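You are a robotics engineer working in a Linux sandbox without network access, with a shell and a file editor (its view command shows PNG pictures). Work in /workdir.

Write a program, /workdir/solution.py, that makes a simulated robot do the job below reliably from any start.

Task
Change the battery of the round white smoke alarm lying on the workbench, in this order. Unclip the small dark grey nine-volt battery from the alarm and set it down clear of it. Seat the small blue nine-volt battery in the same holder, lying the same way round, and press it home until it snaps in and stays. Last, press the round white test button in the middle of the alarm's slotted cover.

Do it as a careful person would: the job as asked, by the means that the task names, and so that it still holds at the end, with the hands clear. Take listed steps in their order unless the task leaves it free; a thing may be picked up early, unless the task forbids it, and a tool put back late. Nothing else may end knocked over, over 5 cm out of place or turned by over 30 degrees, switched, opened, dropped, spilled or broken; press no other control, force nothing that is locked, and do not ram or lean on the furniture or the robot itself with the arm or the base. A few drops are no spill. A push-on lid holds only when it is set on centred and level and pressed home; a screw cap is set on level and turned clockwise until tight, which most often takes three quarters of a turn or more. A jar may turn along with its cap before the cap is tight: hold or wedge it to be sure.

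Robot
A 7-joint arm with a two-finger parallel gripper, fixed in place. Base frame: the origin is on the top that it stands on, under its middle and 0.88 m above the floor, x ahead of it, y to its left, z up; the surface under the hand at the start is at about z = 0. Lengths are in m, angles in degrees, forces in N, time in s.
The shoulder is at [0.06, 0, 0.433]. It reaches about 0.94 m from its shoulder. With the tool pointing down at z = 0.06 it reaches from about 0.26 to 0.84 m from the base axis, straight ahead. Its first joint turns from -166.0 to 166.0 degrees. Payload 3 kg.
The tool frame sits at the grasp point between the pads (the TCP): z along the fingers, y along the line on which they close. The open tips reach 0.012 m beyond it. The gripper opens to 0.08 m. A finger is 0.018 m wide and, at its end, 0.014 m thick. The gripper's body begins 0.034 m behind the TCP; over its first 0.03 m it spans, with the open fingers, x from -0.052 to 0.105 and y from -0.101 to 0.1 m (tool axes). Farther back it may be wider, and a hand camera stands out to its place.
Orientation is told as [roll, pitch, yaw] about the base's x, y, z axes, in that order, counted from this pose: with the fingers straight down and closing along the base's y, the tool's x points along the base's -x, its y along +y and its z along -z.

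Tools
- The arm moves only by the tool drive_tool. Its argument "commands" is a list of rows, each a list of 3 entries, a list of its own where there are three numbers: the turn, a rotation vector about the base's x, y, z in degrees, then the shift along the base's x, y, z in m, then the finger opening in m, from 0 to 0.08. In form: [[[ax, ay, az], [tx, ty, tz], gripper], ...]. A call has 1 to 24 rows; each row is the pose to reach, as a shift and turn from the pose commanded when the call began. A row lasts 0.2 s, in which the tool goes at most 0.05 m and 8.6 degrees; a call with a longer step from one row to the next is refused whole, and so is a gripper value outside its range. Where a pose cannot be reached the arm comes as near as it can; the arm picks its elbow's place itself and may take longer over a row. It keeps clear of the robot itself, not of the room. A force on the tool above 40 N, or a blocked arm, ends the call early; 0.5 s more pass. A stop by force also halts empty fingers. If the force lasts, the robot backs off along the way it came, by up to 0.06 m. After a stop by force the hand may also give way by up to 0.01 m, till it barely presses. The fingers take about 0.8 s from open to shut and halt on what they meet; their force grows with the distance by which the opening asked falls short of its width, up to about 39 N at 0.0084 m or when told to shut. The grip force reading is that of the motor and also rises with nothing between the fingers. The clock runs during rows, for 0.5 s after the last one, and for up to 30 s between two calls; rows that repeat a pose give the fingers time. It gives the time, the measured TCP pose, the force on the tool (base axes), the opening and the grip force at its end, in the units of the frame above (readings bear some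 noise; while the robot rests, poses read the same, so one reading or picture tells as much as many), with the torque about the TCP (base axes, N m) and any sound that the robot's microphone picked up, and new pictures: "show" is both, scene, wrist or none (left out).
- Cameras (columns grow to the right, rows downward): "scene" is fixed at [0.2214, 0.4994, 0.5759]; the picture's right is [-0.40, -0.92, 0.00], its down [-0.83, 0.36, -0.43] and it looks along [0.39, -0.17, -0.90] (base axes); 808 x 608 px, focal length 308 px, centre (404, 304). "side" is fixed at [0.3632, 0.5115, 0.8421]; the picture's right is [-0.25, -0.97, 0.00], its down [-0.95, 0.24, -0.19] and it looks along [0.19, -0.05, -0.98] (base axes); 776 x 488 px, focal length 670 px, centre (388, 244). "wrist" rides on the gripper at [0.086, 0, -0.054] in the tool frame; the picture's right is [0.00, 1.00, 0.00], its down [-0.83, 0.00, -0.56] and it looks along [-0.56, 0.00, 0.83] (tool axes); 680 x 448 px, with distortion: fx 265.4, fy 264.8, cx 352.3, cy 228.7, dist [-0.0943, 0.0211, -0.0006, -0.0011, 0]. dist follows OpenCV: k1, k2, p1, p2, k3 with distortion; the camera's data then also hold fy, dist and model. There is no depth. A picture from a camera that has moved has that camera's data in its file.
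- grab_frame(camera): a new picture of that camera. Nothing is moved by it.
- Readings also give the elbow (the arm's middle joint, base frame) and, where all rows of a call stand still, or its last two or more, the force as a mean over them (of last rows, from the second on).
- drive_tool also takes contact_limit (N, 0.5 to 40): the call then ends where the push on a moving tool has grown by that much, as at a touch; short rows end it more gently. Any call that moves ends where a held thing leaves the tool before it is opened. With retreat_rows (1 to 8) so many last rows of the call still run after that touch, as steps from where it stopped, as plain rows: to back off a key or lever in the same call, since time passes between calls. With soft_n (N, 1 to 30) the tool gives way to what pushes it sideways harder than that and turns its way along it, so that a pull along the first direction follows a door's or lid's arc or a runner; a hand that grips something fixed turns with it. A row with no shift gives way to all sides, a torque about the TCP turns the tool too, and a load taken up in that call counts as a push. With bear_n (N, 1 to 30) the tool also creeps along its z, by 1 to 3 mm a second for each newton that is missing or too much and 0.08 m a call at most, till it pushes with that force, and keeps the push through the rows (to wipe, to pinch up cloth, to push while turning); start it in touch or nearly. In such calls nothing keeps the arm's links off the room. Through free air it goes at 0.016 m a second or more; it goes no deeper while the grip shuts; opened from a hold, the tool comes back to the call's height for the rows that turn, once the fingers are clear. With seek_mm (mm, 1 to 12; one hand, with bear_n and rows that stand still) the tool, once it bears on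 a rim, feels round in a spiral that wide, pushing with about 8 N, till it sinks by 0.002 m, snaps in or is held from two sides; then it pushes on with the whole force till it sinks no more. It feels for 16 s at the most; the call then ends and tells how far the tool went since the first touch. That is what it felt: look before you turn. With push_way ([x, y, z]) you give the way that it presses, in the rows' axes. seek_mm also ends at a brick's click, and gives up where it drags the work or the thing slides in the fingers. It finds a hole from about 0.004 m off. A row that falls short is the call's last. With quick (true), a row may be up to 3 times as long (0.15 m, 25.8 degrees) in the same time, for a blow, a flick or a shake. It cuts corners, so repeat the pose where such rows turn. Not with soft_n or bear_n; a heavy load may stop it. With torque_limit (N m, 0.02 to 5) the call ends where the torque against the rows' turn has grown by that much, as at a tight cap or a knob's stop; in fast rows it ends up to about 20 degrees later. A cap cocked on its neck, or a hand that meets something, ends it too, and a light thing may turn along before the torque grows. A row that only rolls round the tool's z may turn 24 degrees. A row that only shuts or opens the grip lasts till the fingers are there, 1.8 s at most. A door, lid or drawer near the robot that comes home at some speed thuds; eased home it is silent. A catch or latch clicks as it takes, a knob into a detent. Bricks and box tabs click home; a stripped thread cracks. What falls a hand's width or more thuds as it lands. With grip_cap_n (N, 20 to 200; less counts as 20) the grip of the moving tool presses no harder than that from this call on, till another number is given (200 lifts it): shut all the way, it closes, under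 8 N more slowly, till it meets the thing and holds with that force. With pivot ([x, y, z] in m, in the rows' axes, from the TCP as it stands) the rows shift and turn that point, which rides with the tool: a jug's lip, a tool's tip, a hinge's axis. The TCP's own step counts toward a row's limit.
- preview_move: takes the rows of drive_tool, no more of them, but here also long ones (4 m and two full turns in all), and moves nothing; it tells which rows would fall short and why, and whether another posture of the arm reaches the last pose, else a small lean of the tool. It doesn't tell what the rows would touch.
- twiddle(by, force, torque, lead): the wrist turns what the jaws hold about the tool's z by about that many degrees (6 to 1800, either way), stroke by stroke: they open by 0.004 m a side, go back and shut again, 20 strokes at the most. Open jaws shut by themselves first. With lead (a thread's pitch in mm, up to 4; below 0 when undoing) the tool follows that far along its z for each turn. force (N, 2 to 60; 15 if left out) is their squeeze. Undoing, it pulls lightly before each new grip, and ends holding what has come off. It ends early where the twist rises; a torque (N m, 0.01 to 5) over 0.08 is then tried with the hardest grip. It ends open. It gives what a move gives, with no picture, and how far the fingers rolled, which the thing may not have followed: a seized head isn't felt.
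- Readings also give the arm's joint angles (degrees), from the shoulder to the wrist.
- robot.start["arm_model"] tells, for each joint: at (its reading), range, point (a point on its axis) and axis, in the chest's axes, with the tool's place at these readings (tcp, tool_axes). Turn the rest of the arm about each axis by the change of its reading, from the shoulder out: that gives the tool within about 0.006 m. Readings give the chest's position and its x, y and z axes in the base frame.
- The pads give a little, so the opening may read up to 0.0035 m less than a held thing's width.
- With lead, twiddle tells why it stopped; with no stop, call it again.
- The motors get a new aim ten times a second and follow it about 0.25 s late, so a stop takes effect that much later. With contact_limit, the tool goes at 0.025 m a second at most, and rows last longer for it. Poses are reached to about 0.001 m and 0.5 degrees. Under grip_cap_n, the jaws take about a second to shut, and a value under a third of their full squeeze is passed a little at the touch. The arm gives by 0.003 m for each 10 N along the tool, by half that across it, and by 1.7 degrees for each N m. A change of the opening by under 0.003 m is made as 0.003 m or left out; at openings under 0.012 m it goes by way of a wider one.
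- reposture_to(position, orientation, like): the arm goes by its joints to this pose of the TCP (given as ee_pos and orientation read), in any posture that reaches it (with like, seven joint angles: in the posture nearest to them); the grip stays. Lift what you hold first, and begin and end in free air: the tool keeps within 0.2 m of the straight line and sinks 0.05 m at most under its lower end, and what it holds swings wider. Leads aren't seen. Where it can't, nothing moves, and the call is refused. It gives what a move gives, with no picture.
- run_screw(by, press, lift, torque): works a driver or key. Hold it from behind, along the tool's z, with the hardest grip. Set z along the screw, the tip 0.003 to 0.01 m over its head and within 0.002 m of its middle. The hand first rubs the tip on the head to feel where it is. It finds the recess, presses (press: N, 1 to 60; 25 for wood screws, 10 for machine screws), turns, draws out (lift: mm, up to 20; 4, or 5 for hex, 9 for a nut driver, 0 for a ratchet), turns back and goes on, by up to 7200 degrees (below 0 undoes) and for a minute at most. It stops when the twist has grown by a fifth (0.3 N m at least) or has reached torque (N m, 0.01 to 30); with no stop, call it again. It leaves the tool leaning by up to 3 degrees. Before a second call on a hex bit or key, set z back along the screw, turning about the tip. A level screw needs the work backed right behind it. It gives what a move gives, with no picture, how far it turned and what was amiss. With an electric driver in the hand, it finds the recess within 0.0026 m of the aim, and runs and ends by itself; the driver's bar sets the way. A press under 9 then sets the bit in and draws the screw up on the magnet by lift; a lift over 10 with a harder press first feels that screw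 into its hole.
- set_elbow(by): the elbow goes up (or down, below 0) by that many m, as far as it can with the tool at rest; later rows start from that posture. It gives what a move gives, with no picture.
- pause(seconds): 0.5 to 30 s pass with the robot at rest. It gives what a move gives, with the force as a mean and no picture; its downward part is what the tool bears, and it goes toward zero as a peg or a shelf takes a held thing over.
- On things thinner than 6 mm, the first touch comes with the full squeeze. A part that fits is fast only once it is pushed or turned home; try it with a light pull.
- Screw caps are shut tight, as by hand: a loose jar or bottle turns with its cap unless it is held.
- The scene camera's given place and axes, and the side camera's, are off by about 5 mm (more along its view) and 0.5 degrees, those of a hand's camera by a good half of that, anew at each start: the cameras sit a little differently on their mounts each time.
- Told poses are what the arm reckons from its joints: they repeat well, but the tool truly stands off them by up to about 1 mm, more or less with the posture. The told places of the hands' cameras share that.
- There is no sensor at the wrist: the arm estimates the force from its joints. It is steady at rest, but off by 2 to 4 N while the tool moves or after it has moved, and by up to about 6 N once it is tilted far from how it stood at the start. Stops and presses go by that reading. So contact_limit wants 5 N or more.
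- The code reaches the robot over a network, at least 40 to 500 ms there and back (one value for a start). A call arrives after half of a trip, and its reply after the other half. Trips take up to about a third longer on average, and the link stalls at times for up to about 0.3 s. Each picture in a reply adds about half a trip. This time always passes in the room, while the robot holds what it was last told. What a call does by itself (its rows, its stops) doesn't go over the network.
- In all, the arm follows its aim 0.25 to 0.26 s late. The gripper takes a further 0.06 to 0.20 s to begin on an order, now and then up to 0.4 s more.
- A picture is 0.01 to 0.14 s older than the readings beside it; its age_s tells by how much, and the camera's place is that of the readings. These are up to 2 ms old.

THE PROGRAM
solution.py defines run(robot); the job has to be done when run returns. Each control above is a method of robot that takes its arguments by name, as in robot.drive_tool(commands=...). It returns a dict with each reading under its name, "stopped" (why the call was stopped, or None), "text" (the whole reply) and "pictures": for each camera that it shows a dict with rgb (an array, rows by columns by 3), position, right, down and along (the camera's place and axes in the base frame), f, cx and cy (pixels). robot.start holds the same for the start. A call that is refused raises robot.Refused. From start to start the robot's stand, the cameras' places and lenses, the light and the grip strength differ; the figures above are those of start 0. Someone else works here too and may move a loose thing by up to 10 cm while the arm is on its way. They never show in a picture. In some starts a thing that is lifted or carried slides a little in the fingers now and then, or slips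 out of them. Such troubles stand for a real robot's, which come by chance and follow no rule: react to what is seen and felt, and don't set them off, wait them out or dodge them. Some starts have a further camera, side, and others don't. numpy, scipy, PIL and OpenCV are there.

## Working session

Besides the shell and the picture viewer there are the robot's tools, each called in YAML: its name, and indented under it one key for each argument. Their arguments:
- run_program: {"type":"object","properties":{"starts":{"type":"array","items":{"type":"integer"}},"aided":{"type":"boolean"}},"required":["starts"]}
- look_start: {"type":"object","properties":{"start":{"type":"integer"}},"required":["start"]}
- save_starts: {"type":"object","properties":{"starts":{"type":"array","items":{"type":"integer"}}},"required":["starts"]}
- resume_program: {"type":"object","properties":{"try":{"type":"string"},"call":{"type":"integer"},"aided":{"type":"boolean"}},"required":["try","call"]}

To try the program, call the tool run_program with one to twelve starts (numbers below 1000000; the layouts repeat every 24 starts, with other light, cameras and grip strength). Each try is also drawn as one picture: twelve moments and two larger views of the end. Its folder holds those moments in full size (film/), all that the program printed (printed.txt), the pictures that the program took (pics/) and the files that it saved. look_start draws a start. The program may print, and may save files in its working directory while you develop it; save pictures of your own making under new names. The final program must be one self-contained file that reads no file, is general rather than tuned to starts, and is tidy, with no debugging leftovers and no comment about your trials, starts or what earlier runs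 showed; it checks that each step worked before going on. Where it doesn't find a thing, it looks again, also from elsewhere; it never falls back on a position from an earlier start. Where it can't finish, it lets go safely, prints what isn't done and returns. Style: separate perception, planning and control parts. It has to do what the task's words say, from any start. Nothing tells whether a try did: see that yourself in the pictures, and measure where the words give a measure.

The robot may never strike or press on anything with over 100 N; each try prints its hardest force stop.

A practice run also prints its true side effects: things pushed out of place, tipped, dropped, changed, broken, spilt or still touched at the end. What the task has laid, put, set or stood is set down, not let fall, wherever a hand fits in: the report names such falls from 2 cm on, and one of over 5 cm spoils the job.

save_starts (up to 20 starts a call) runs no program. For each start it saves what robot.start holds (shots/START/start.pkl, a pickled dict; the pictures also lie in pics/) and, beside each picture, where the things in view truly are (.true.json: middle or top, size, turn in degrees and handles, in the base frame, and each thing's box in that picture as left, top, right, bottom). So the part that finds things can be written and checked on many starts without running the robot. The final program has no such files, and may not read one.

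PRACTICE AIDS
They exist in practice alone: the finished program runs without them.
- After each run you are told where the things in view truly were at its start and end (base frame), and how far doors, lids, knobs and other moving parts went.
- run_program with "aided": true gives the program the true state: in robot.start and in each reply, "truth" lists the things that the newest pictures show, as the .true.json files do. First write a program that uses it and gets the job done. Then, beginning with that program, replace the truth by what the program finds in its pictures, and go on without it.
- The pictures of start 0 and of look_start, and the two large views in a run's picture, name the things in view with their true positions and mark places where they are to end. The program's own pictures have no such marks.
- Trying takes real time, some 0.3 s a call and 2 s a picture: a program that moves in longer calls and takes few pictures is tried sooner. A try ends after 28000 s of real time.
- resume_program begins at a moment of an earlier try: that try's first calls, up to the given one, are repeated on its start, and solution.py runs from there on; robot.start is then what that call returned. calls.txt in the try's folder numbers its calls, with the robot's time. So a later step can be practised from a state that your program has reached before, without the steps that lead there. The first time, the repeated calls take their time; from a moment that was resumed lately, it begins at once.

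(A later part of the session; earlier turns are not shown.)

run_program:
  starts: [0,2,5]
  aided: true

```text
start 0: the program ran to its end; ended at 143 s after 82 calls; force stops 0; side effects: none; picture: runs/015_start0/film.png
truly, at the start (base frame, m): smoke alarm middle [0.537, 0.509, 0.017], turned -135.0 degrees; smoke alarm test key middle [0.519, 0.528, 0.036], slid to -0.0 (shut 0.0, open 0.002); old nine volt battery middle [0.556, 0.491, 0.031], turned -135.0 degrees; hanging cleat middle [0.453, 0.141, 0.019], turned -132.0 degrees; new nine volt battery middle [0.594, 0.622, 0.009], turned 135.0 degrees; cup hinge middle [0.629, 0.113, 0.01], turned -105.0 degrees
truly, at the end (base frame, m): smoke alarm middle [0.534, 0.507, 0.017], turned -136.0 degrees; smoke alarm test key middle [0.516, 0.526, 0.036], slid to -0.0 (shut 0.0, open 0.002); new nine volt battery middle [0.553, 0.489, 0.031], turned -135.0 degrees; old nine volt battery middle [0.428, 0.404, 0.009], turned -136.0 degrees; safety goggles middle [0.749, 0.75, 0.037], turned -115.0 degrees; outlet tester middle [0.834, 0.58, 0.011], turned -135.0 degrees; battery pack middle [0.788, 0.307, 0.031], turned -135.0 degrees; hanging cleat middle [0.453, 0.141, 0.019], turned -132.0 degrees
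truly, parts that move: smoke alarm test key slides from 0 (shut) to 2 (open) mm: -0 at the start, -0 to 2 on the way, -0 at the end

start 2: the program ran to its end; ended at 210 s after 123 calls; force stops 0; side effects: none; picture: runs/015_start2/film.png
truly, at the start (base frame, m): smoke alarm middle [0.467, 0.509, 0.017], turned -135.0 degrees; smoke alarm test key middle [0.448, 0.527, 0.036], slid to -0.0 (shut 0.0, open 0.002); hanging cleat middle [0.382, 0.141, 0.019], turned -132.0 degrees; old nine volt battery middle [0.485, 0.491, 0.031], turned -135.0 degrees; cup hinge middle [0.558, 0.113, 0.01], turned -105.0 degrees; cordless drill chuck middle [0.449, -0.05, 0.19], turned to 0.0 degrees (shut 0.0, open 360.0); battery pack middle [0.717, 0.307, 0.031], turned -135.0 degrees; cordless drill middle [0.529, -0.087, 0.141], turned 155.0 degrees; new nine volt battery middle [0.524, 0.622, 0.009], turned 135.0 degrees; battery pack middle [0.518, -0.082, 0.031], turned 155.0 degrees
truly, at the end (base frame, m): smoke alarm middle [0.464, 0.508, 0.017], turned -136.0 degrees; smoke alarm test key middle [0.446, 0.527, 0.036], slid to -0.0 (shut 0.0, open 0.002); new nine volt battery middle [0.482, 0.49, 0.031], turned -135.0 degrees; old nine volt battery middle [0.359, 0.403, 0.009], turned -135.0 degrees; safety goggles middle [0.679, 0.75, 0.037], turned -115.0 degrees; outlet tester middle [0.764, 0.58, 0.011], turned -135.0 degrees; battery pack middle [0.717, 0.307, 0.031], turned -135.0 degrees; hanging cleat middle [0.382, 0.141, 0.019], turned -132.0 degrees
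truly, parts that move: smoke alarm test key slides from 0 (shut) to 2 (open) mm: -0 at the start, -0 to 1.4 on the way, -0 at the end; cordless drill chuck turns from 0 (shut) to 360 (open) degrees: 0 at the start, 0 to 0 on the way, 0 at the end

start 5: the program ran to its end; ended at 159 s after 83 calls; force stops 0; side effects: none; picture: runs/015_start5/film.png
truly, at the start (base frame, m): smoke alarm middle [0.467, 0.509, 0.017], turned -135.0 degrees; smoke alarm test key middle [0.448, 0.527, 0.036], slid to -0.0 (shut 0.0, open 0.002)
truly, at the end (base frame, m): smoke alarm middle [0.465, 0.507, 0.017], turned -136.0 degrees; smoke alarm test key middle [0.447, 0.526, 0.036], slid to -0.0 (shut 0.0, open 0.002); new nine volt battery middle [0.483, 0.489, 0.031], turned -136.0 degrees; old nine volt battery middle [0.611, 0.468, 0.009], turned -136.0 degrees; safety goggles middle [0.679, 0.75, 0.037], turned -115.0 degrees; outlet tester middle [0.764, 0.58, 0.011], turned -135.0 degrees; battery pack middle [0.717, 0.307, 0.031], turned -135.0 degrees; hanging cleat middle [0.382, 0.141, 0.019], turned -132.0 degrees
truly, parts that move: smoke alarm test key slides from 0 (shut) to 2 (open) mm: -0 at the start, -0 to 2 on the way, -0 at the end
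```

```bash
cd /workdir && cut -c1-230 runs/015_start2/log.txt | sed -e 's/remove_old>//; s/seat_new>//' | head -190
```

```text
#1 0.8 survey>search_alarm>look_around>look [0.3925, 0.2861, 0.2344] [0.0, -0.1, 0.0] F [0.2, -0.1, 0.3] g 0.08  
       [('smo', [0.467, 0.509, 0.017], -135.0, 0), ('old', [0.485, 0.491, 0.031], -135.0, 0), ('new', [0.524, 0.622, 0.009], 135.0, 0)]
#2 None survey>search_alarm>look_around None None F None g None  {'taken': ''}
       [('smo', [0.467, 0.509, 0.017], -135.0, 0), ('old', [0.485, 0.491, 0.031], -135.0, 0), ('new', [0.524, 0.622, 0.009], 135.0, 0)]
#3 None survey>search_alarm>look_around None None F None g None  {'taken': ''}
       [('smo', [0.467, 0.509, 0.017], -135.0, 0), ('old', [0.485, 0.491, 0.031], -135.0, 0), ('new', [0.524, 0.622, 0.009], 135.0, 0)]
#4 4.2 survey>search_alarm>hop>rise>move [0.392, 0.2859, 0.2901] [0.0, -0.1, 0.0] F [0.9, 1.3, 1.0] g 0.08  
#5 6.3 survey>search_alarm>hop>move [0.4611, 0.5129, 0.2894] [-0.2, 0.2, 52.0] F [0.9, -2.5, -0.1] g 0.08  
#6 7.2 survey>search_alarm>look [0.461, 0.5123, 0.2898] [-0.2, 0.0, 51.8] F [1.5, -2.5, 0.5] g 0.08  
       [('smo', [0.467, 0.509, 0.017], -135.0, 0), ('old', [0.485, 0.491, 0.031], -135.0, 0), ('new', [0.524, 0.622, 0.009], 135.0, 0)]
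lead 0.6181256
#7 9.9 survey>search_alarm>look_from>hop>move [0.4641, 0.5056, 0.1805] [0.3, 0.1, 51.8] F [0.0, 0.3, 1.4] g 0.08  
#8 10.8 survey>search_alarm>look_from>look [0.464, 0.5054, 0.1806] [0.3, 0.1, 51.8] F [0.1, 0.0, 1.1] g 0.08  
       [('smo', [0.467, 0.509, 0.017], -135.0, 0), ('old', [0.485, 0.491, 0.031], -135.0, 0), ('new', [0.524, 0.622, 0.009], 135.0, 0)]
#9 14.8 survey>look_from>hop>move [0.4655, 0.5076, 0.1801] [0.0, 0.0, 141.2] F [0.6, -1.2, -1.0] g 0.08  
#10 15.7 survey>look_from>look [0.4656, 0.5075, 0.1801] [0.0, -0.1, 141.0] F [1.2, -0.7, -0.5] g 0.08  
       [('smo', [0.467, 0.509, 0.017], -135.0, 0), ('old', [0.485, 0.491, 0.031], -135.0, 0), ('new', [0.524, 0.622, 0.009], 135.0, 0)]
#11 19.1 survey>look_from>hop>move [0.4666, 0.5077, 0.1797] [-0.3, 0.2, 51.3] F [2.4, -0.4, 1.2] g 0.08  
#12 20.7 survey>look_from>hop>move [0.4658, 0.5077, 0.0898] [0.2, -0.1, 51.5] F [1.5, 0.3, 1.7] g 0.08  
#13 21.6 survey>look_from>look [0.4658, 0.5077, 0.0902] [0.2, -0.2, 51.5] F [1.3, 0.3, 1.6] g 0.08  
       [('smo', [0.467, 0.509, 0.017], -135.0, 0), ('old', [0.485, 0.491, 0.031], -135.0, 0), ('new', [0.524, 0.622, 0.009], 135.0, 0)]
#14 23.0 survey>look_from>hop>rise>move [0.4653, 0.5068, 0.1807] [0.2, -0.2, 51.5] F [0.6, -0.9, -1.5] g 0.08  
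#15 26.1 survey>look_from>hop>move [0.4661, 0.5084, 0.1792] [0.2, 0.1, -39.0] F [-0.3, 0.5, 1.2] g 0.08  
#16 26.9 survey>look_from>look [0.4664, 0.5084, 0.1797] [0.2, 0.1, -38.7] F [-0.5, -1.3, 0.3] g 0.08  
       [('smo', [0.467, 0.509, 0.017], -135.0, 0), ('old', [0.485, 0.491, 0.031], -135.0, 0), ('new', [0.524, 0.622, 0.009], 135.0, 0)]
calibrated [ 0.15  3.02  0.82  0.22 -0.19 -0.08] 0.16455227189336016
merit 0.8246027169037551
#17 30.1 unclip>fingers [0.4664, 0.5084, 0.1796] [0.2, 0.1, -38.7] F [-0.5, -1.4, 0.4] g 0.0611  
#18 31.0 unclip>hover_over_holder>hover>look_from>hop>move [0.4859, 0.4904, 0.1795] [-0.4, 0.0, -45.1] F [0.9, -1.5, 1.3] g 0.0611  
#19 32.9 unclip>hover_over_holder>hover>look_from>hop>move [0.4868, 0.4911, 0.0757] [0.1, 0.0, -44.5] F [0.2, -1.1, 0.7] g 0.0611  
#20 33.8 unclip>hover_over_holder>hover>look_from>look [0.4865, 0.4909, 0.0755] [0.1, 0.0, -44.5] F [-0.3, -1.3, 1.0] g 0.0611  
       [('smo', [0.467, 0.509, 0.017], -135.0, 0), ('old', [0.485, 0.491, 0.031], -135.0, 0), ('new', [0.524, 0.622, 0.009], 135.0, 0)]
#21 34.8 unclip>move [0.4864, 0.4902, 0.0571] [0.2, 0.0, -45.0] F [2.0, 1.9, 0.6] g 0.0611  
#22 36.1 unclip>move [0.486, 0.49, 0.0399] [0.1, 0.0, -45.0] F [2.5, -0.3, 2.6] g 0.0611  
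#23 37.9 unclip>fingers [0.4861, 0.4899, 0.0409] [0.1, 0.1, -45.0] F [0.4, -0.4, 3.7] g 0.0441  
#24 39.1 unclip>fingers [0.486, 0.4899, 0.0399] [0.1, 0.1, -45.0] F [0.8, 1.6, 1.5] g 0.049  
#25 41.0 unclip>touch>move [0.4865, 0.4905, 0.0347] [0.1, 0.0, -45.0] F [2.0, 0.8, 2.0] g 0.049 stopped in row 6: the force on the tool changed by as much as was asked; the commanded pos 
#26 42.8 unclip>fingers [0.4864, 0.4902, 0.0349] [0.1, 0.0, -45.0] F [0.5, -0.2, 0.9] g 0.0442  
#27 43.8 unclip>move [0.4867, 0.4905, 0.0348] [0.2, 0.1, -45.0] F [-0.6, -1.8, 8.7] g 0.0442  
#28 44.9 unclip [0.4868, 0.4914, 0.035] [0.1, -3.0, -45.0] F [3.0, -2.3, 8.8] g 0.0442  {'heard': 'pop'}
#29 46.0 unclip>move [0.4852, 0.4898, 0.043] [-0.1, -0.3, -44.9] F [3.6, -2.1, 1.7] g 0.0442  
#30 46.9 unclip>look [0.4854, 0.49, 0.043] [0.0, -0.3, -44.9] F [3.5, -2.2, 1.5] g 0.0442  
       [('smo', [0.466, 0.509, 0.017], -135.0, 0), ('old', [0.484, 0.49, 0.039], -135.0, 1), ('new', [0.524, 0.622, 0.009], 135.0, 0)]
after rocking ['pop'] (array([ 0.4849,  0.49  , -0.    ]), np.float64(0.2195127588095823))
#31 48.1 set_down>carry>move [0.4849, 0.4899, 0.0598] [0.0, -0.3, -44.9] F [3.2, 0.1, -0.1] g 0.0442  
#32 50.4 set_down>carry>move [0.3606, 0.403, 0.06] [-0.3, 0.1, -44.9] F [1.5, 1.1, 0.6] g 0.0442  
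#33 51.5 set_down>carry>move [0.3599, 0.4032, 0.0333] [0.3, 0.2, -45.3] F [3.3, -2.0, 0.6] g 0.0442  
#34 54.8 set_down>touch>move [0.3599, 0.4027, 0.0128] [0.2, 0.2, -45.3] F [1.2, -1.8, -0.1] g 0.0442 stopped in row 13: the force on the tool changed by as much as was asked; the commanded po 
#35 56.1 set_down>let_go>fingers [0.3599, 0.4027, 0.0128] [0.2, 0.2, -45.3] F [1.4, -2.3, -0.6] g 0.0603  
#36 57.2 set_down>let_go>move [0.3597, 0.4027, 0.0522] [0.3, 0.2, -45.3] F [1.6, -0.1, -0.4] g 0.0603  
#37 58.0 set_down>look [0.3597, 0.4026, 0.0527] [0.2, 0.2, -45.3] F [0.5, 0.2, -0.1] g 0.0603  
       [('smo', [0.466, 0.509, 0.017], -135.0, 0), ('old', [0.359, 0.403, 0.009], -135.0, 0), ('new', [0.524, 0.622, 0.009], 135.0, 0)]
plan True [0.5249 0.6224 0.0085] [  0.       0.     134.7069] (0, array([0.524 , 0.6215, 0.0159]), array([   0.    ,   10.    , -135.2931]), array([0.4858, 0.4892, 0.0389]), array([ -0.    ,  10.    , -45.3115]), True)
#38 59.5 take>fingers [0.3598, 0.4025, 0.0528] [0.2, 0.2, -45.3] F [0.6, 0.3, -0.2] g 0.0603  
#39 61.4 take>look_from>hop>rise>move [0.3596, 0.4021, 0.2895] [0.3, 0.2, -45.3] F [0.5, 0.3, 0.7] g 0.0603  
#40 66.1 take>look_from>hop>move [0.4562, 0.5319, 0.2898] [0.3, 6.1, 113.9] F [2.0, -0.8, 1.0] g 0.0603  
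#41 69.6 take>look_from>hop>move [0.5241, 0.6217, 0.29] [0.1, 10.0, -135.0] F [0.2, -0.4, 2.5] g 0.0603  
#42 72.6 take>look_from>hop>move [0.5238, 0.6223, 0.0614] [0.0, 10.1, -135.3] F [2.7, -0.4, 1.8] g 0.0603  
#43 73.5 take>look_from>look [0.5238, 0.6221, 0.0614] [0.0, 10.1, -135.3] F [2.7, -0.3, 1.6] g 0.0603  
       [('smo', [0.466, 0.509, 0.017], -135.0, 0), ('new', [0.524, 0.622, 0.009], 135.0, 0), ('old', [0.359, 0.403, 0.009], -135.0, 0)]
#44 74.7 take>move [0.5235, 0.6199, 0.041] [0.0, 10.1, -135.3] F [3.3, -3.6, 1.5] g 0.0603  
#45 76.5 take>move [0.5231, 0.6198, 0.0156] [-0.5, 10.0, -134.9] F [2.0, -1.2, 2.4] g 0.0603  
#46 78.1 take>fingers [0.5232, 0.62, 0.0158] [-0.3, 9.6, -134.6] F [2.4, 0.1, 0.5] g 0.0442  
#47 79.6 lay_in_holder>carry>move [0.5235, 0.62, 0.0609] [-0.3, 9.8, -134.6] F [2.2, -1.5, 1.1] g 0.0132 stopped in row 3: the held thing left the tool; the commanded pose is now the measured one 
#48 81.2 lay_in_holder>carry>move>fingers [0.5235, 0.6201, 0.0609] [-0.3, 9.8, -134.6] F [2.2, -1.5, 1.2] g 0.08  
#49 82.3 let_go>move [0.5229, 0.6201, 0.1001] [-0.3, 9.8, -134.6] F [2.3, -1.4, 1.2] g 0.08  
#50 83.3 take>search_battery>look_from>hop>rise>move [0.5232, 0.6205, 0.1405] [-0.3, 9.8, -134.6] F [1.6, -1.1, 1.4] g 0.08  
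#51 88.0 take>search_battery>look_from>hop>move [0.5229, 0.6207, 0.1405] [-0.3, 3.8, 66.3] F [0.3, -0.1, 0.6] g 0.08  
#52 91.4 take>search_battery>look_from>hop>move [0.5231, 0.6195, 0.1401] [-0.1, 0.1, -36.8] F [1.1, -2.1, -0.3] g 0.08  
#53 92.3 take>search_battery>look_from>look [0.5232, 0.6198, 0.1404] [0.0, 0.1, -36.7] F [1.7, -1.4, 0.0] g 0.08  
       [('smo', [0.466, 0.509, 0.017], -135.0, 0), ('new', [0.522, 0.613, 0.009], 122.0, 0), ('old', [0.359, 0.403, 0.009], -135.0, 0)]
#54 95.4 take>search_battery>look_from>hop>move [0.5228, 0.6201, 0.1405] [0.1, -0.2, 53.3] F [1.9, -0.4, 3.0] g 0.08  
#55 96.3 take>search_battery>look_from>look [0.5229, 0.62, 0.1402] [0.1, -0.1, 53.1] F [0.9, -0.2, 2.5] g 0.08  
       [('smo', [0.466, 0.509, 0.017], -135.0, 0), ('new', [0.522, 0.613, 0.009], 122.0, 0), ('old', [0.359, 0.403, 0.009], -135.0, 0)]
#56 99.5 take>search_battery>look_from>hop>move [0.5223, 0.6201, 0.14] [0.0, 0.3, 143.6] F [1.3, -1.4, 1.9] g 0.08  
#57 100.4 take>search_battery>look_from>look [0.5224, 0.6201, 0.1402] [0.0, 0.2, 143.3] F [1.3, -1.5, 1.8] g 0.08  
       [('smo', [0.466, 0.509, 0.017], -135.0, 0), ('new', [0.522, 0.613, 0.009], 122.0, 0), ('old', [0.359, 0.403, 0.009], -135.0, 0)]
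#58 103.5 take>search_battery>look_from>hop>move [0.5236, 0.6201, 0.1399] [-0.1, 0.0, -126.3] F [1.3, -0.6, 2.0] g 0.08  
#59 104.4 take>search_battery>look_from>look [0.5234, 0.6202, 0.1399] [-0.1, 0.0, -126.5] F [1.4, -0.6, 1.9] g 0.08  
       [('smo', [0.466, 0.509, 0.017], -135.0, 0), ('new', [0.522, 0.613, 0.009], 122.0, 0), ('old', [0.359, 0.403, 0.009], -135.0, 0)]
merit 0.834438677431757
plan True [0.5226 0.6128 0.0085] [  0.       0.     123.3867] (0, array([0.5215, 0.6121, 0.0159]), array([  -0.    ,   10.    , -146.6133]), array([0.4861, 0.4897, 0.0389]), array([ -0.    ,  10.    , -45.4825]), True)
#60 107.9 take>fingers [0.5234, 0.6202, 0.1399] [-0.1, 0.0, -126.5] F [1.4, -0.7, 1.9] g 0.0611  
#61 109.3 take>look_from>hop>move [0.5212, 0.6119, 0.1406] [0.0, 9.7, -146.8] F [1.4, -0.9, 1.6] g 0.0611  
#62 110.8 take>look_from>hop>move [0.5221, 0.6123, 0.0616] [-0.3, 10.0, -146.8] F [0.2, -0.2, 1.2] g 0.0611  
#63 111.7 take>look_from>look [0.5219, 0.6118, 0.0612] [-0.2, 10.0, -146.8] F [0.6, -0.1, 0.3] g 0.0611  
       [('smo', [0.466, 0.509, 0.017], -135.0, 0), ('new', [0.522, 0.613, 0.009], 122.0, 0), ('old', [0.359, 0.403, 0.009], -135.0, 0)]
#64 112.9 take>move [0.5209, 0.6115, 0.0403] [0.2, 10.2, -147.3] F [2.0, 0.0, 2.3] g 0.0611  
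#65 114.6 take>move [0.5213, 0.6126, 0.0163] [0.2, 10.1, -147.7] F [1.5, -0.4, 2.8] g 0.0611  
#66 116.5 take>fingers [0.521, 0.6119, 0.0161] [-0.1, 10.0, -147.8] F [2.0, -0.5, 1.8] g 0.0442  
#67 118.1 lay_in_holder>carry>move [0.5209, 0.6119, 0.0607] [-0.1, 9.9, -147.8] F [1.8, -1.2, 1.0] g 0.0203 stopped in row 3: the held thing left the tool; the commanded pose is now the measured one 
#68 120.0 lay_in_holder>carry>move>fingers [0.521, 0.612, 0.0604] [-0.1, 9.9, -147.8] F [1.8, -0.9, 2.2] g 0.08  
#69 121.1 let_go>move [0.5209, 0.6114, 0.1007] [-0.1, 9.9, -147.8] F [0.7, 0.6, 2.4] g 0.08  
#70 122.0 take>search_battery>look_from>hop>rise>move [0.5198, 0.6115, 0.1392] [-0.1, 9.9, -147.8] F [2.8, 0.2, 0.4] g 0.08  
#71 126.6 take>search_battery>look_from>hop>move [0.5213, 0.6112, 0.1406] [0.0, 3.7, 56.1] F [3.6, -0.2, -0.4] g 0.08  
#72 129.7 take>search_battery>look_from>hop>move [0.5215, 0.6114, 0.1408] [-0.2, 0.0, -37.1] F [2.5, -0.4, -1.6] g 0.08  
#73 130.6 take>search_battery>look_from>look [0.5217, 0.6116, 0.1411] [-0.2, 0.0, -36.9] F [2.8, -0.6, -0.6] g 0.08  
       [('smo', [0.466, 0.509, 0.017], -135.0, 0), ('new', [0.52, 0.615, 0.009], 109.0, 0), ('old', [0.359, 0.403, 0.009], -135.0, 0)]
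#74 133.9 take>search_battery>look_from>hop>move [0.5216, 0.6114, 0.1409] [0.1, -0.1, 53.0] F [1.9, -1.4, 1.5] g 0.08  
#75 134.8 take>search_battery>look_from>look [0.5215, 0.6113, 0.1408] [0.1, 0.0, 52.8] F [1.8, -1.3, 1.4] g 0.08  
       [('smo', [0.466, 0.509, 0.017], -135.0, 0), ('new', [0.52, 0.615, 0.009], 109.0, 0), ('old', [0.359, 0.403, 0.009], -135.0, 0)]
#76 138.0 take>search_battery>look_from>hop>move [0.521, 0.6117, 0.1404] [0.2, 0.0, 143.0] F [-0.2, -0.7, 4.1] g 0.08  
#77 138.9 take>search_battery>look_from>look [0.5209, 0.6118, 0.1404] [0.2, 0.0, 143.1] F [0.7, -1.3, 4.1] g 0.08  
       [('smo', [0.466, 0.509, 0.017], -135.0, 0), ('new', [0.52, 0.615, 0.009], 109.0, 0), ('old', [0.359, 0.403, 0.009], -135.0, 0)]
#78 142.1 take>search_battery>look_from>hop>move [0.5205, 0.611, 0.1406] [-0.1, -0.1, -126.6] F [3.0, -0.7, 1.3] g 0.08  
#79 142.9 take>search_battery>look_from>look [0.5205, 0.611, 0.1406] [-0.1, -0.2, -126.9] F [3.0, -0.5, 1.2] g 0.08  
       [('smo', [0.466, 0.509, 0.017], -135.0, 0), ('new', [0.52, 0.615, 0.009], 109.0, 0), ('old', [0.359, 0.403, 0.009], -135.0, 0)]
merit 0.6364539279764193
plan True [0.521  0.6153 0.0085] [ -0.      -0.     109.7994] (0, array([0.5198, 0.6148, 0.0159]), array([   0.    ,   10.    , -160.2006]), array([0.4859, 0.4898, 0.0389]), array([  0.    ,  10.    , -45.5168]), True)
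#80 146.7 take>fingers [0.5205, 0.611, 0.1406] [-0.1, -0.2, -126.9] F [3.2, -0.5, 1.1] g 0.0611  
#81 148.4 take>look_from>hop>move [0.5199, 0.6153, 0.1414] [-0.1, 10.3, -160.4] F [1.7, -0.3, -0.4] g 0.0611  
#82 150.0 take>look_from>hop>move [0.5198, 0.6145, 0.0598] [0.2, 9.9, -160.2] F [1.3, -1.5, 1.0] g 0.0611  
#83 150.9 take>look_from>look [0.52, 0.6145, 0.0603] [0.1, 9.9, -160.2] F [1.3, -1.5, 1.3] g 0.0611  
       [('smo', [0.466, 0.509, 0.017], -135.0, 0), ('new', [0.52, 0.615, 0.009], 109.0, 0), ('old', [0.359, 0.403, 0.009], -135.0, 0)]
#84 151.9 take>move [0.5189, 0.6149, 0.0413] [0.1, 10.0, -160.2] F [1.5, 1.2, 1.1] g 0.0611  
#85 153.6 take>move [0.5193, 0.6136, 0.0155] [0.1, 9.9, -160.2] F [1.5, -1.8, 1.6] g 0.0611  
#86 155.6 take>fingers [0.5195, 0.6135, 0.0156] [0.1, 10.0, -160.2] F [2.0, -2.1, 2.0] g 0.0442  
#87 156.8 lay_in_holder>carry>move [0.52, 0.6134, 0.0606] [0.1, 9.9, -160.2] F [3.0, -1.0, 2.5] g 0.0442  
#88 158.9 lay_in_holder>carry>move [0.4856, 0.4906, 0.0612] [-0.3, -0.1, -160.5] F [2.2, -2.9, 1.2] g 0.0442  
#89 163.8 lay_in_holder>carry>move [0.4862, 0.4891, 0.0613] [0.1, 0.1, 41.8] F [3.6, -1.9, -0.3] g 0.0442  
#90 166.7 lay_in_holder>carry>move [0.4862, 0.4894, 0.0606] [0.0, 0.4, -45.0] F [1.6, -0.3, 0.4] g 0.0442  
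#91 167.7 lay_in_holder>carry>move [0.4858, 0.4897, 0.0613] [0.0, 9.5, -45.6] F [2.5, -1.6, -1.3] g 0.0442  
#92 168.6 lay_in_holder>hover>look_from>look [0.4858, 0.4898, 0.0612] [0.0, 9.5, -45.6] F [2.9, -1.6, -1.4] g 0.0442  
       [('smo', [0.466, 0.509, 0.017], -135.0, 0), ('new', [0.484, 0.491, 0.054], -136.0, 0), ('old', [0.359, 0.403, 0.009], -135.0, 0)]
held [0.0004 0.0001 0.0002] [  -1.0373   -0.0881 -135.7405]
#93 169.9 lay_in_holder>hover>look_from>hop>move [0.4858, 0.4896, 0.0461] [0.1, 9.0, -45.6] F [0.2, -2.2, 1.9] g 0.0442  
#94 170.8 lay_in_holder>hover>look_from>look [0.4858, 0.4896, 0.0464] [0.2, 9.0, -45.6] F [0.4, -2.1, 1.8] g 0.0442  
       [('smo', [0.466, 0.509, 0.017], -135.0, 0), ('new', [0.484, 0.491, 0.039], -136.0, 1), ('old', [0.359, 0.403, 0.009], -135.0, 0)]
held [ 0.0001 -0.0005 -0.    ] [  -0.9047   -0.0547 -135.8962]
#95 172.1 lay_in_holder>move [0.4847, 0.4898, 0.0438] [0.4, 8.0, -45.1] F [1.3, -0.3, 0.1] g 0.0442  
#96 173.7 lay_in_holder>touch>move [0.4851, 0.4905, 0.0397] [0.4, 8.0, -45.1] F [1.7, 1.2, 4.1] g 0.0442 stopped in row 5: the force on the tool changed by as much as was asked; the commanded pos 
#97 175.2 let_go>fingers [0.4847, 0.49, 0.0396] [0.4, 8.0, -45.1] F [1.2, -2.6, 1.0] g 0.0603  
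#98 176.3 let_go>move [0.4844, 0.4899, 0.0793] [0.4, 8.1, -45.1] F [0.4, -0.7, 0.0] g 0.0603  
#99 177.4 lies_on_seat>hover_over_holder>hover>look_from>hop>move [0.4855, 0.4899, 0.075] [-0.3, -0.2, -45.2] F [-1.7, 0.2, 2.4] g 0.0603  
#100 178.2 lies_on_seat>hover_over_holder>hover>look_from>look [0.4853, 0.4901, 0.0751] [-0.3, -0.2, -45.1] F [-1.3, 0.0, 2.1] g 0.0603  
       [('smo', [0.465, 0.51, 0.017], -136.0, 0), ('new', [0.483, 0.491, 0.032], -135.0, 0), ('old', [0.359, 0.403, 0.009], -135.0, 0)]
on seat [-0.0001  0.0008  0.    ] 0.2887878470142302
#101 180.1 press>fingers [0.4853, 0.4901, 0.0751] [-0.3, -0.2, -45.1] F [-1.5, -0.1, 2.1] g 0.0  
#102 181.0 press>move [0.4851, 0.49, 0.075] [0.2, -0.1, -45.6] F [0.8, -1.5, 0.1] g 0.0  
#103 181.9 press>move [0.4844, 0.4903, 0.0589] [0.2, -0.1, -45.6] F [1.4, 0.2, 1.2] g 0.0  
#104 183.6 press>touch>move [0.4844, 0.4906, 0.0535] [0.2, -0.1, -45.6] F [0.5, -1.8, 0.9] g 0.0 stopped in row 5: the force on the tool changed by as much as was asked; the commanded pos 
#105 184.7 press [0.4856, 0.4898, 0.0533] [-0.3, 0.3, -45.7] F [1.3, -0.4, 4.8] g 0.0  
#106 185.8 press [0.4855, 0.4905, 0.0532] [0.0, -0.2, -45.2] F [0.1, -1.0, 8.8] g 0.0  
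#107 186.8 press [0.4855, 0.4904, 0.0532] [0.2, 0.3, -45.7] F [1.3, -0.3, 13.3] g 0.0  
#108 187.9 press [0.4852, 0.4908, 0.0531] [0.1, -0.4, -45.3] F [1.2, -2.3, 16.7] g 0.0  
#109 189.0 press [0.4853, 0.4903, 0.0519] [0.0, 0.0, -45.7] F [0.5, -2.0, 18.0] g 0.0  {'heard': 'snap'}
#110 190.8 move [0.4821, 0.4885, 0.0783] [-0.5, 0.0, -45.8] F [2.2, -2.1, 0.6] g 0.0  
#111 192.7 fingers [0.4822, 0.4886, 0.0783] [-0.5, 0.0, -45.8] F [2.2, -2.1, 0.6] g 0.08  
#112 193.6 lies_on_seat>hover_over_holder>hover>look_from>hop>move [0.4844, 0.4906, 0.0745] [0.0, 0.1, -45.3] F [2.9, -0.5, 2.8] g 0.08  
#113 194.5 lies_on_seat>hover_over_holder>hover>look_from>look [0.4845, 0.4906, 0.0748] [0.0, 0.1, -45.3] F [2.8, -0.3, 2.9] g 0.08  
       [('smo', [0.464, 0.508, 0.017], -136.0, 0), ('new', [0.482, 0.49, 0.031], -135.0, 0), ('old', [0.359, 0.403, 0.009], -135.0, 0)]
on seat [-0.0005 -0.0001  0.    ] 0.44008805371349363
#114 195.6 test_alarm>hover_over_holder>hover>look_from>hop>move [0.4827, 0.4894, 0.0749] [0.0, 0.1, -45.8] F [1.5, -0.5, 0.4] g 0.08  
#115 196.5 test_alarm>hover_over_holder>hover>look_from>look [0.4826, 0.4893, 0.0747] [0.0, 0.1, -45.8] F [1.5, -0.5, 0.3] g 0.08  
       [('smo', [0.464, 0.508, 0.017], -136.0, 0), ('new', [0.482, 0.49, 0.031], -135.0, 0), ('old', [0.359, 0.403, 0.009], -135.0, 0)]
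#116 198.5 test_alarm>press>fingers [0.4827, 0.4893, 0.0747] [0.0, 0.1, -45.8] F [1.4, -0.7, 0.5] g 0.0  
#117 199.7 test_alarm>press>move [0.4476, 0.526, 0.0755] [0.0, 0.0, -45.8] F [0.9, -0.3, 2.3] g 0.0  
#118 200.6 test_alarm>press>move [0.4467, 0.5274, 0.0572] [0.0, 0.1, -45.8] F [1.1, -0.5, 1.3] g 0.0  
#119 202.2 test_alarm>press>touch>move [0.4471, 0.5272, 0.0508] [0.0, 0.1, -45.8] F [0.8, -0.7, 0.5] g 0.0 stopped in row 5: the force on the tool changed by as much as was asked; the commanded pos {'heard': 'click'}
#120 204.1 test_alarm [0.4471, 0.527, 0.0493] [0.0, 0.1, -45.8] F [1.7, -1.8, 2.7] g 0.0  {'heard': 'click'}
#121 205.8 test_alarm>move [0.4469, 0.5271, 0.0779] [0.0, 0.1, -45.8] F [-0.8, 0.7, 1.8] g 0.0  
#122 207.7 withdraw>rise>move [0.4467, 0.5263, 0.1804] [0.0, 0.1, -45.8] F [1.6, 0.0, 2.3] g 0.0  
#123 209.5 withdraw>fingers [0.4468, 0.5265, 0.1803] [0.0, 0.1, -45.8] F [1.8, -0.1, 2.3] g 0.0796  
```

View /workdir/runs/015_start2/film.png

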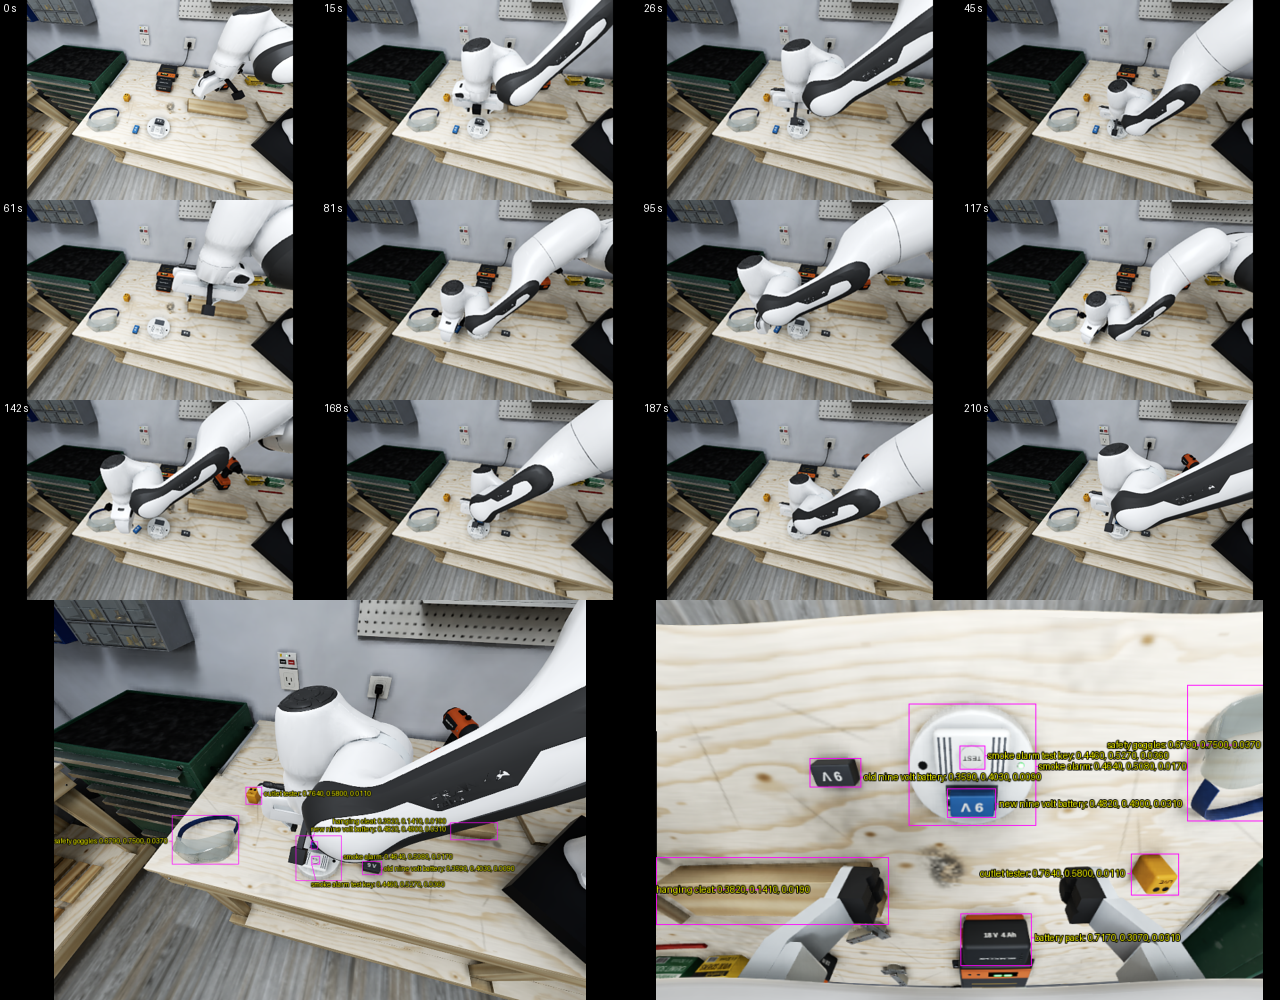

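```bash
cd /workdir && cat > lg.sh <<'E'
#!/bin/bash
# condensed log
grep -v '^       \[' $1/log.txt | grep -E 'stopped|heard|^[a-zA-Z!]' | grep -v 'the force on the tool changed by as much as was asked; the commanded pos $' | sed -e 's/stopped in row/row/; s/the force on the tool changed by as much as was asked; the commanded po.\?/touch/; s/; the commanded pose is now the measured one//' | cut -c1-${2:-200}
E
chmod +x lg.sh; ./lg.sh runs/015_start5 240; echo; ./lg.sh runs/015_start0 240; grep -A6 "set_down>look" runs/015_start5/log.txt | cut -c1-200
```

```text
lead 0.5266796
calibrated [-1.14 -0.59  1.5  -0.11  0.08  0.08] 0.1412950037555231
merit 0.8823529411764706
#28 55.4 remove_old>unclip [0.4859, 0.4918, 0.0348] [0.0, -2.8, -45.2] F [-0.7, -1.1, 7.4] g 0.0443  {'heard': 'pop'}
after rocking ['pop'] (array([0.4846, 0.4897, 0.0001]), np.float64(0.25938178462429756))
#34 67.0 remove_old>set_down>touch>move [0.6111, 0.4675, 0.0125] [0.0, -0.3, -45.6] F [0.3, 0.2, 0.6] g 0.0443 row 14: touch
plan True [0.5243 0.6214 0.0085] [  0.       0.     134.7635] (0, array([0.5234, 0.6205, 0.0159]), array([   0.    ,   10.    , -135.2365]), array([0.4856, 0.4886, 0.0389]), array([ -0.    ,  10.    , -45.6151]), True)
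held [ 0.0007  0.     -0.0003] [  -1.1377    0.1859 -136.0523]
held [-0.0001 -0.     -0.0002] [  -0.1157   -0.397  -135.7806]
on seat [-0.0002  0.001   0.    ] 0.054683390947260616
#69 133.3 seat_new>press [0.4862, 0.4893, 0.052] [0.5, 0.1, -45.8] F [0.9, 1.3, 18.1] g 0.0  {'heard': 'snap'}
on seat [-0.0005  0.0001  0.    ] 0.049350169802214766
#79 150.1 test_alarm>press>touch>move [0.4481, 0.5257, 0.0487] [0.0, 0.0, -46.3] F [-0.1, 1.4, 2.4] g 0.0 row 6: touch {'heard': 'click'}

lead 0.6759828
calibrated [-0.74 -0.45 -1.27 -0.06 -0.1  -0.03] 0.1387048309805481
merit 0.8761293733179546
#28 48.3 remove_old>unclip [0.5554, 0.4917, 0.0346] [0.0, -2.7, -45.3] F [-2.1, -0.3, 5.4] g 0.0444  {'heard': 'pop'}
after rocking ['pop'] (array([0.5535, 0.4892, 0.    ]), np.float64(0.18844143604707786))
#34 59.1 remove_old>set_down>touch>move [0.4286, 0.4035, 0.0125] [0.0, 0.1, -45.8] F [-2.3, -0.3, -1.7] g 0.0444 row 14: touch
plan True [0.5947 0.621  0.0085] [  0.       0.     134.5176] (0, array([0.5925, 0.6189, 0.0169]), array([   0.    ,   20.    , -135.4824]), array([0.5557, 0.487 , 0.0399]), array([ -0.    ,  20.    , -45.9479]), True)
held [-0.0014 -0.0011 -0.0002] [  -0.8958    0.1011 -136.6652]
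held [-0.0004  0.0001 -0.    ] [  -0.0914    0.0109 -135.8567]
on seat [-0.0002  0.0011  0.    ] 0.2381581012824533
#69 121.5 seat_new>press [0.555, 0.4884, 0.0519] [0.1, -0.1, -46.1] F [-1.4, -2.2, 14.8] g 0.0  {'heard': 'snap'}
on seat [-0.0006 -0.      0.    ] 0.10675677246922713
#78 135.1 test_alarm>press>touch>move [0.5159, 0.5272, 0.0489] [0.0, 0.0, -46.6] F [0.0, 0.0, 2.1] g 0.0 row 6: touch {'heard': 'click'}
#80 138.8 test_alarm>move [0.5161, 0.5263, 0.0761] [0.0, 0.0, -46.5] F [-0.4, 0.6, -0.2] g 0.0  {'heard': 'click'}
#37 71.4 remove_old>set_down>look [0.6102, 0.4675, 0.0522] [0.0, -0.3, -45.6] F [-0.2, 0.4, 0.0] g 0.0605  
       [('smo', [0.466, 0.509, 0.017], -136.0, 0), ('old', [0.611, 0.468, 0.009], -136.0, 0), ('new', [0.524, 0.622, 0.009], 135.0, 0)]
plan True [0.5243 0.6214 0.0085] [  0.       0.     134.7635] (0, array([0.5234, 0.6205, 0.0159]), array([   0.    ,   10.    , -135.2365]), array([0.4856, 0.4886, 0.0389]), array([ -0.    ,  10.    ,
#38 73.3 seat_new>take>fingers [0.6102, 0.4675, 0.0522] [0.0, -0.3, -45.6] F [-0.1, 0.5, 0.1] g 0.0605  
#39 74.7 seat_new>take>look_from>hop>rise>move [0.6098, 0.4675, 0.0999] [0.0, -0.3, -45.6] F [-1.9, 0.2, 0.5] g 0.0605  
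#40 79.6 seat_new>take>look_from>hop>move [0.5601, 0.5579, 0.1006] [0.1, 5.9, 113.5] F [0.3, 0.5, -0.1] g 0.0605  
#41 83.4 seat_new>take>look_from>hop>move [0.5241, 0.6202, 0.1] [0.0, 10.1, -135.3] F [-0.7, 0.7, 1.0] g 0.0605  
```

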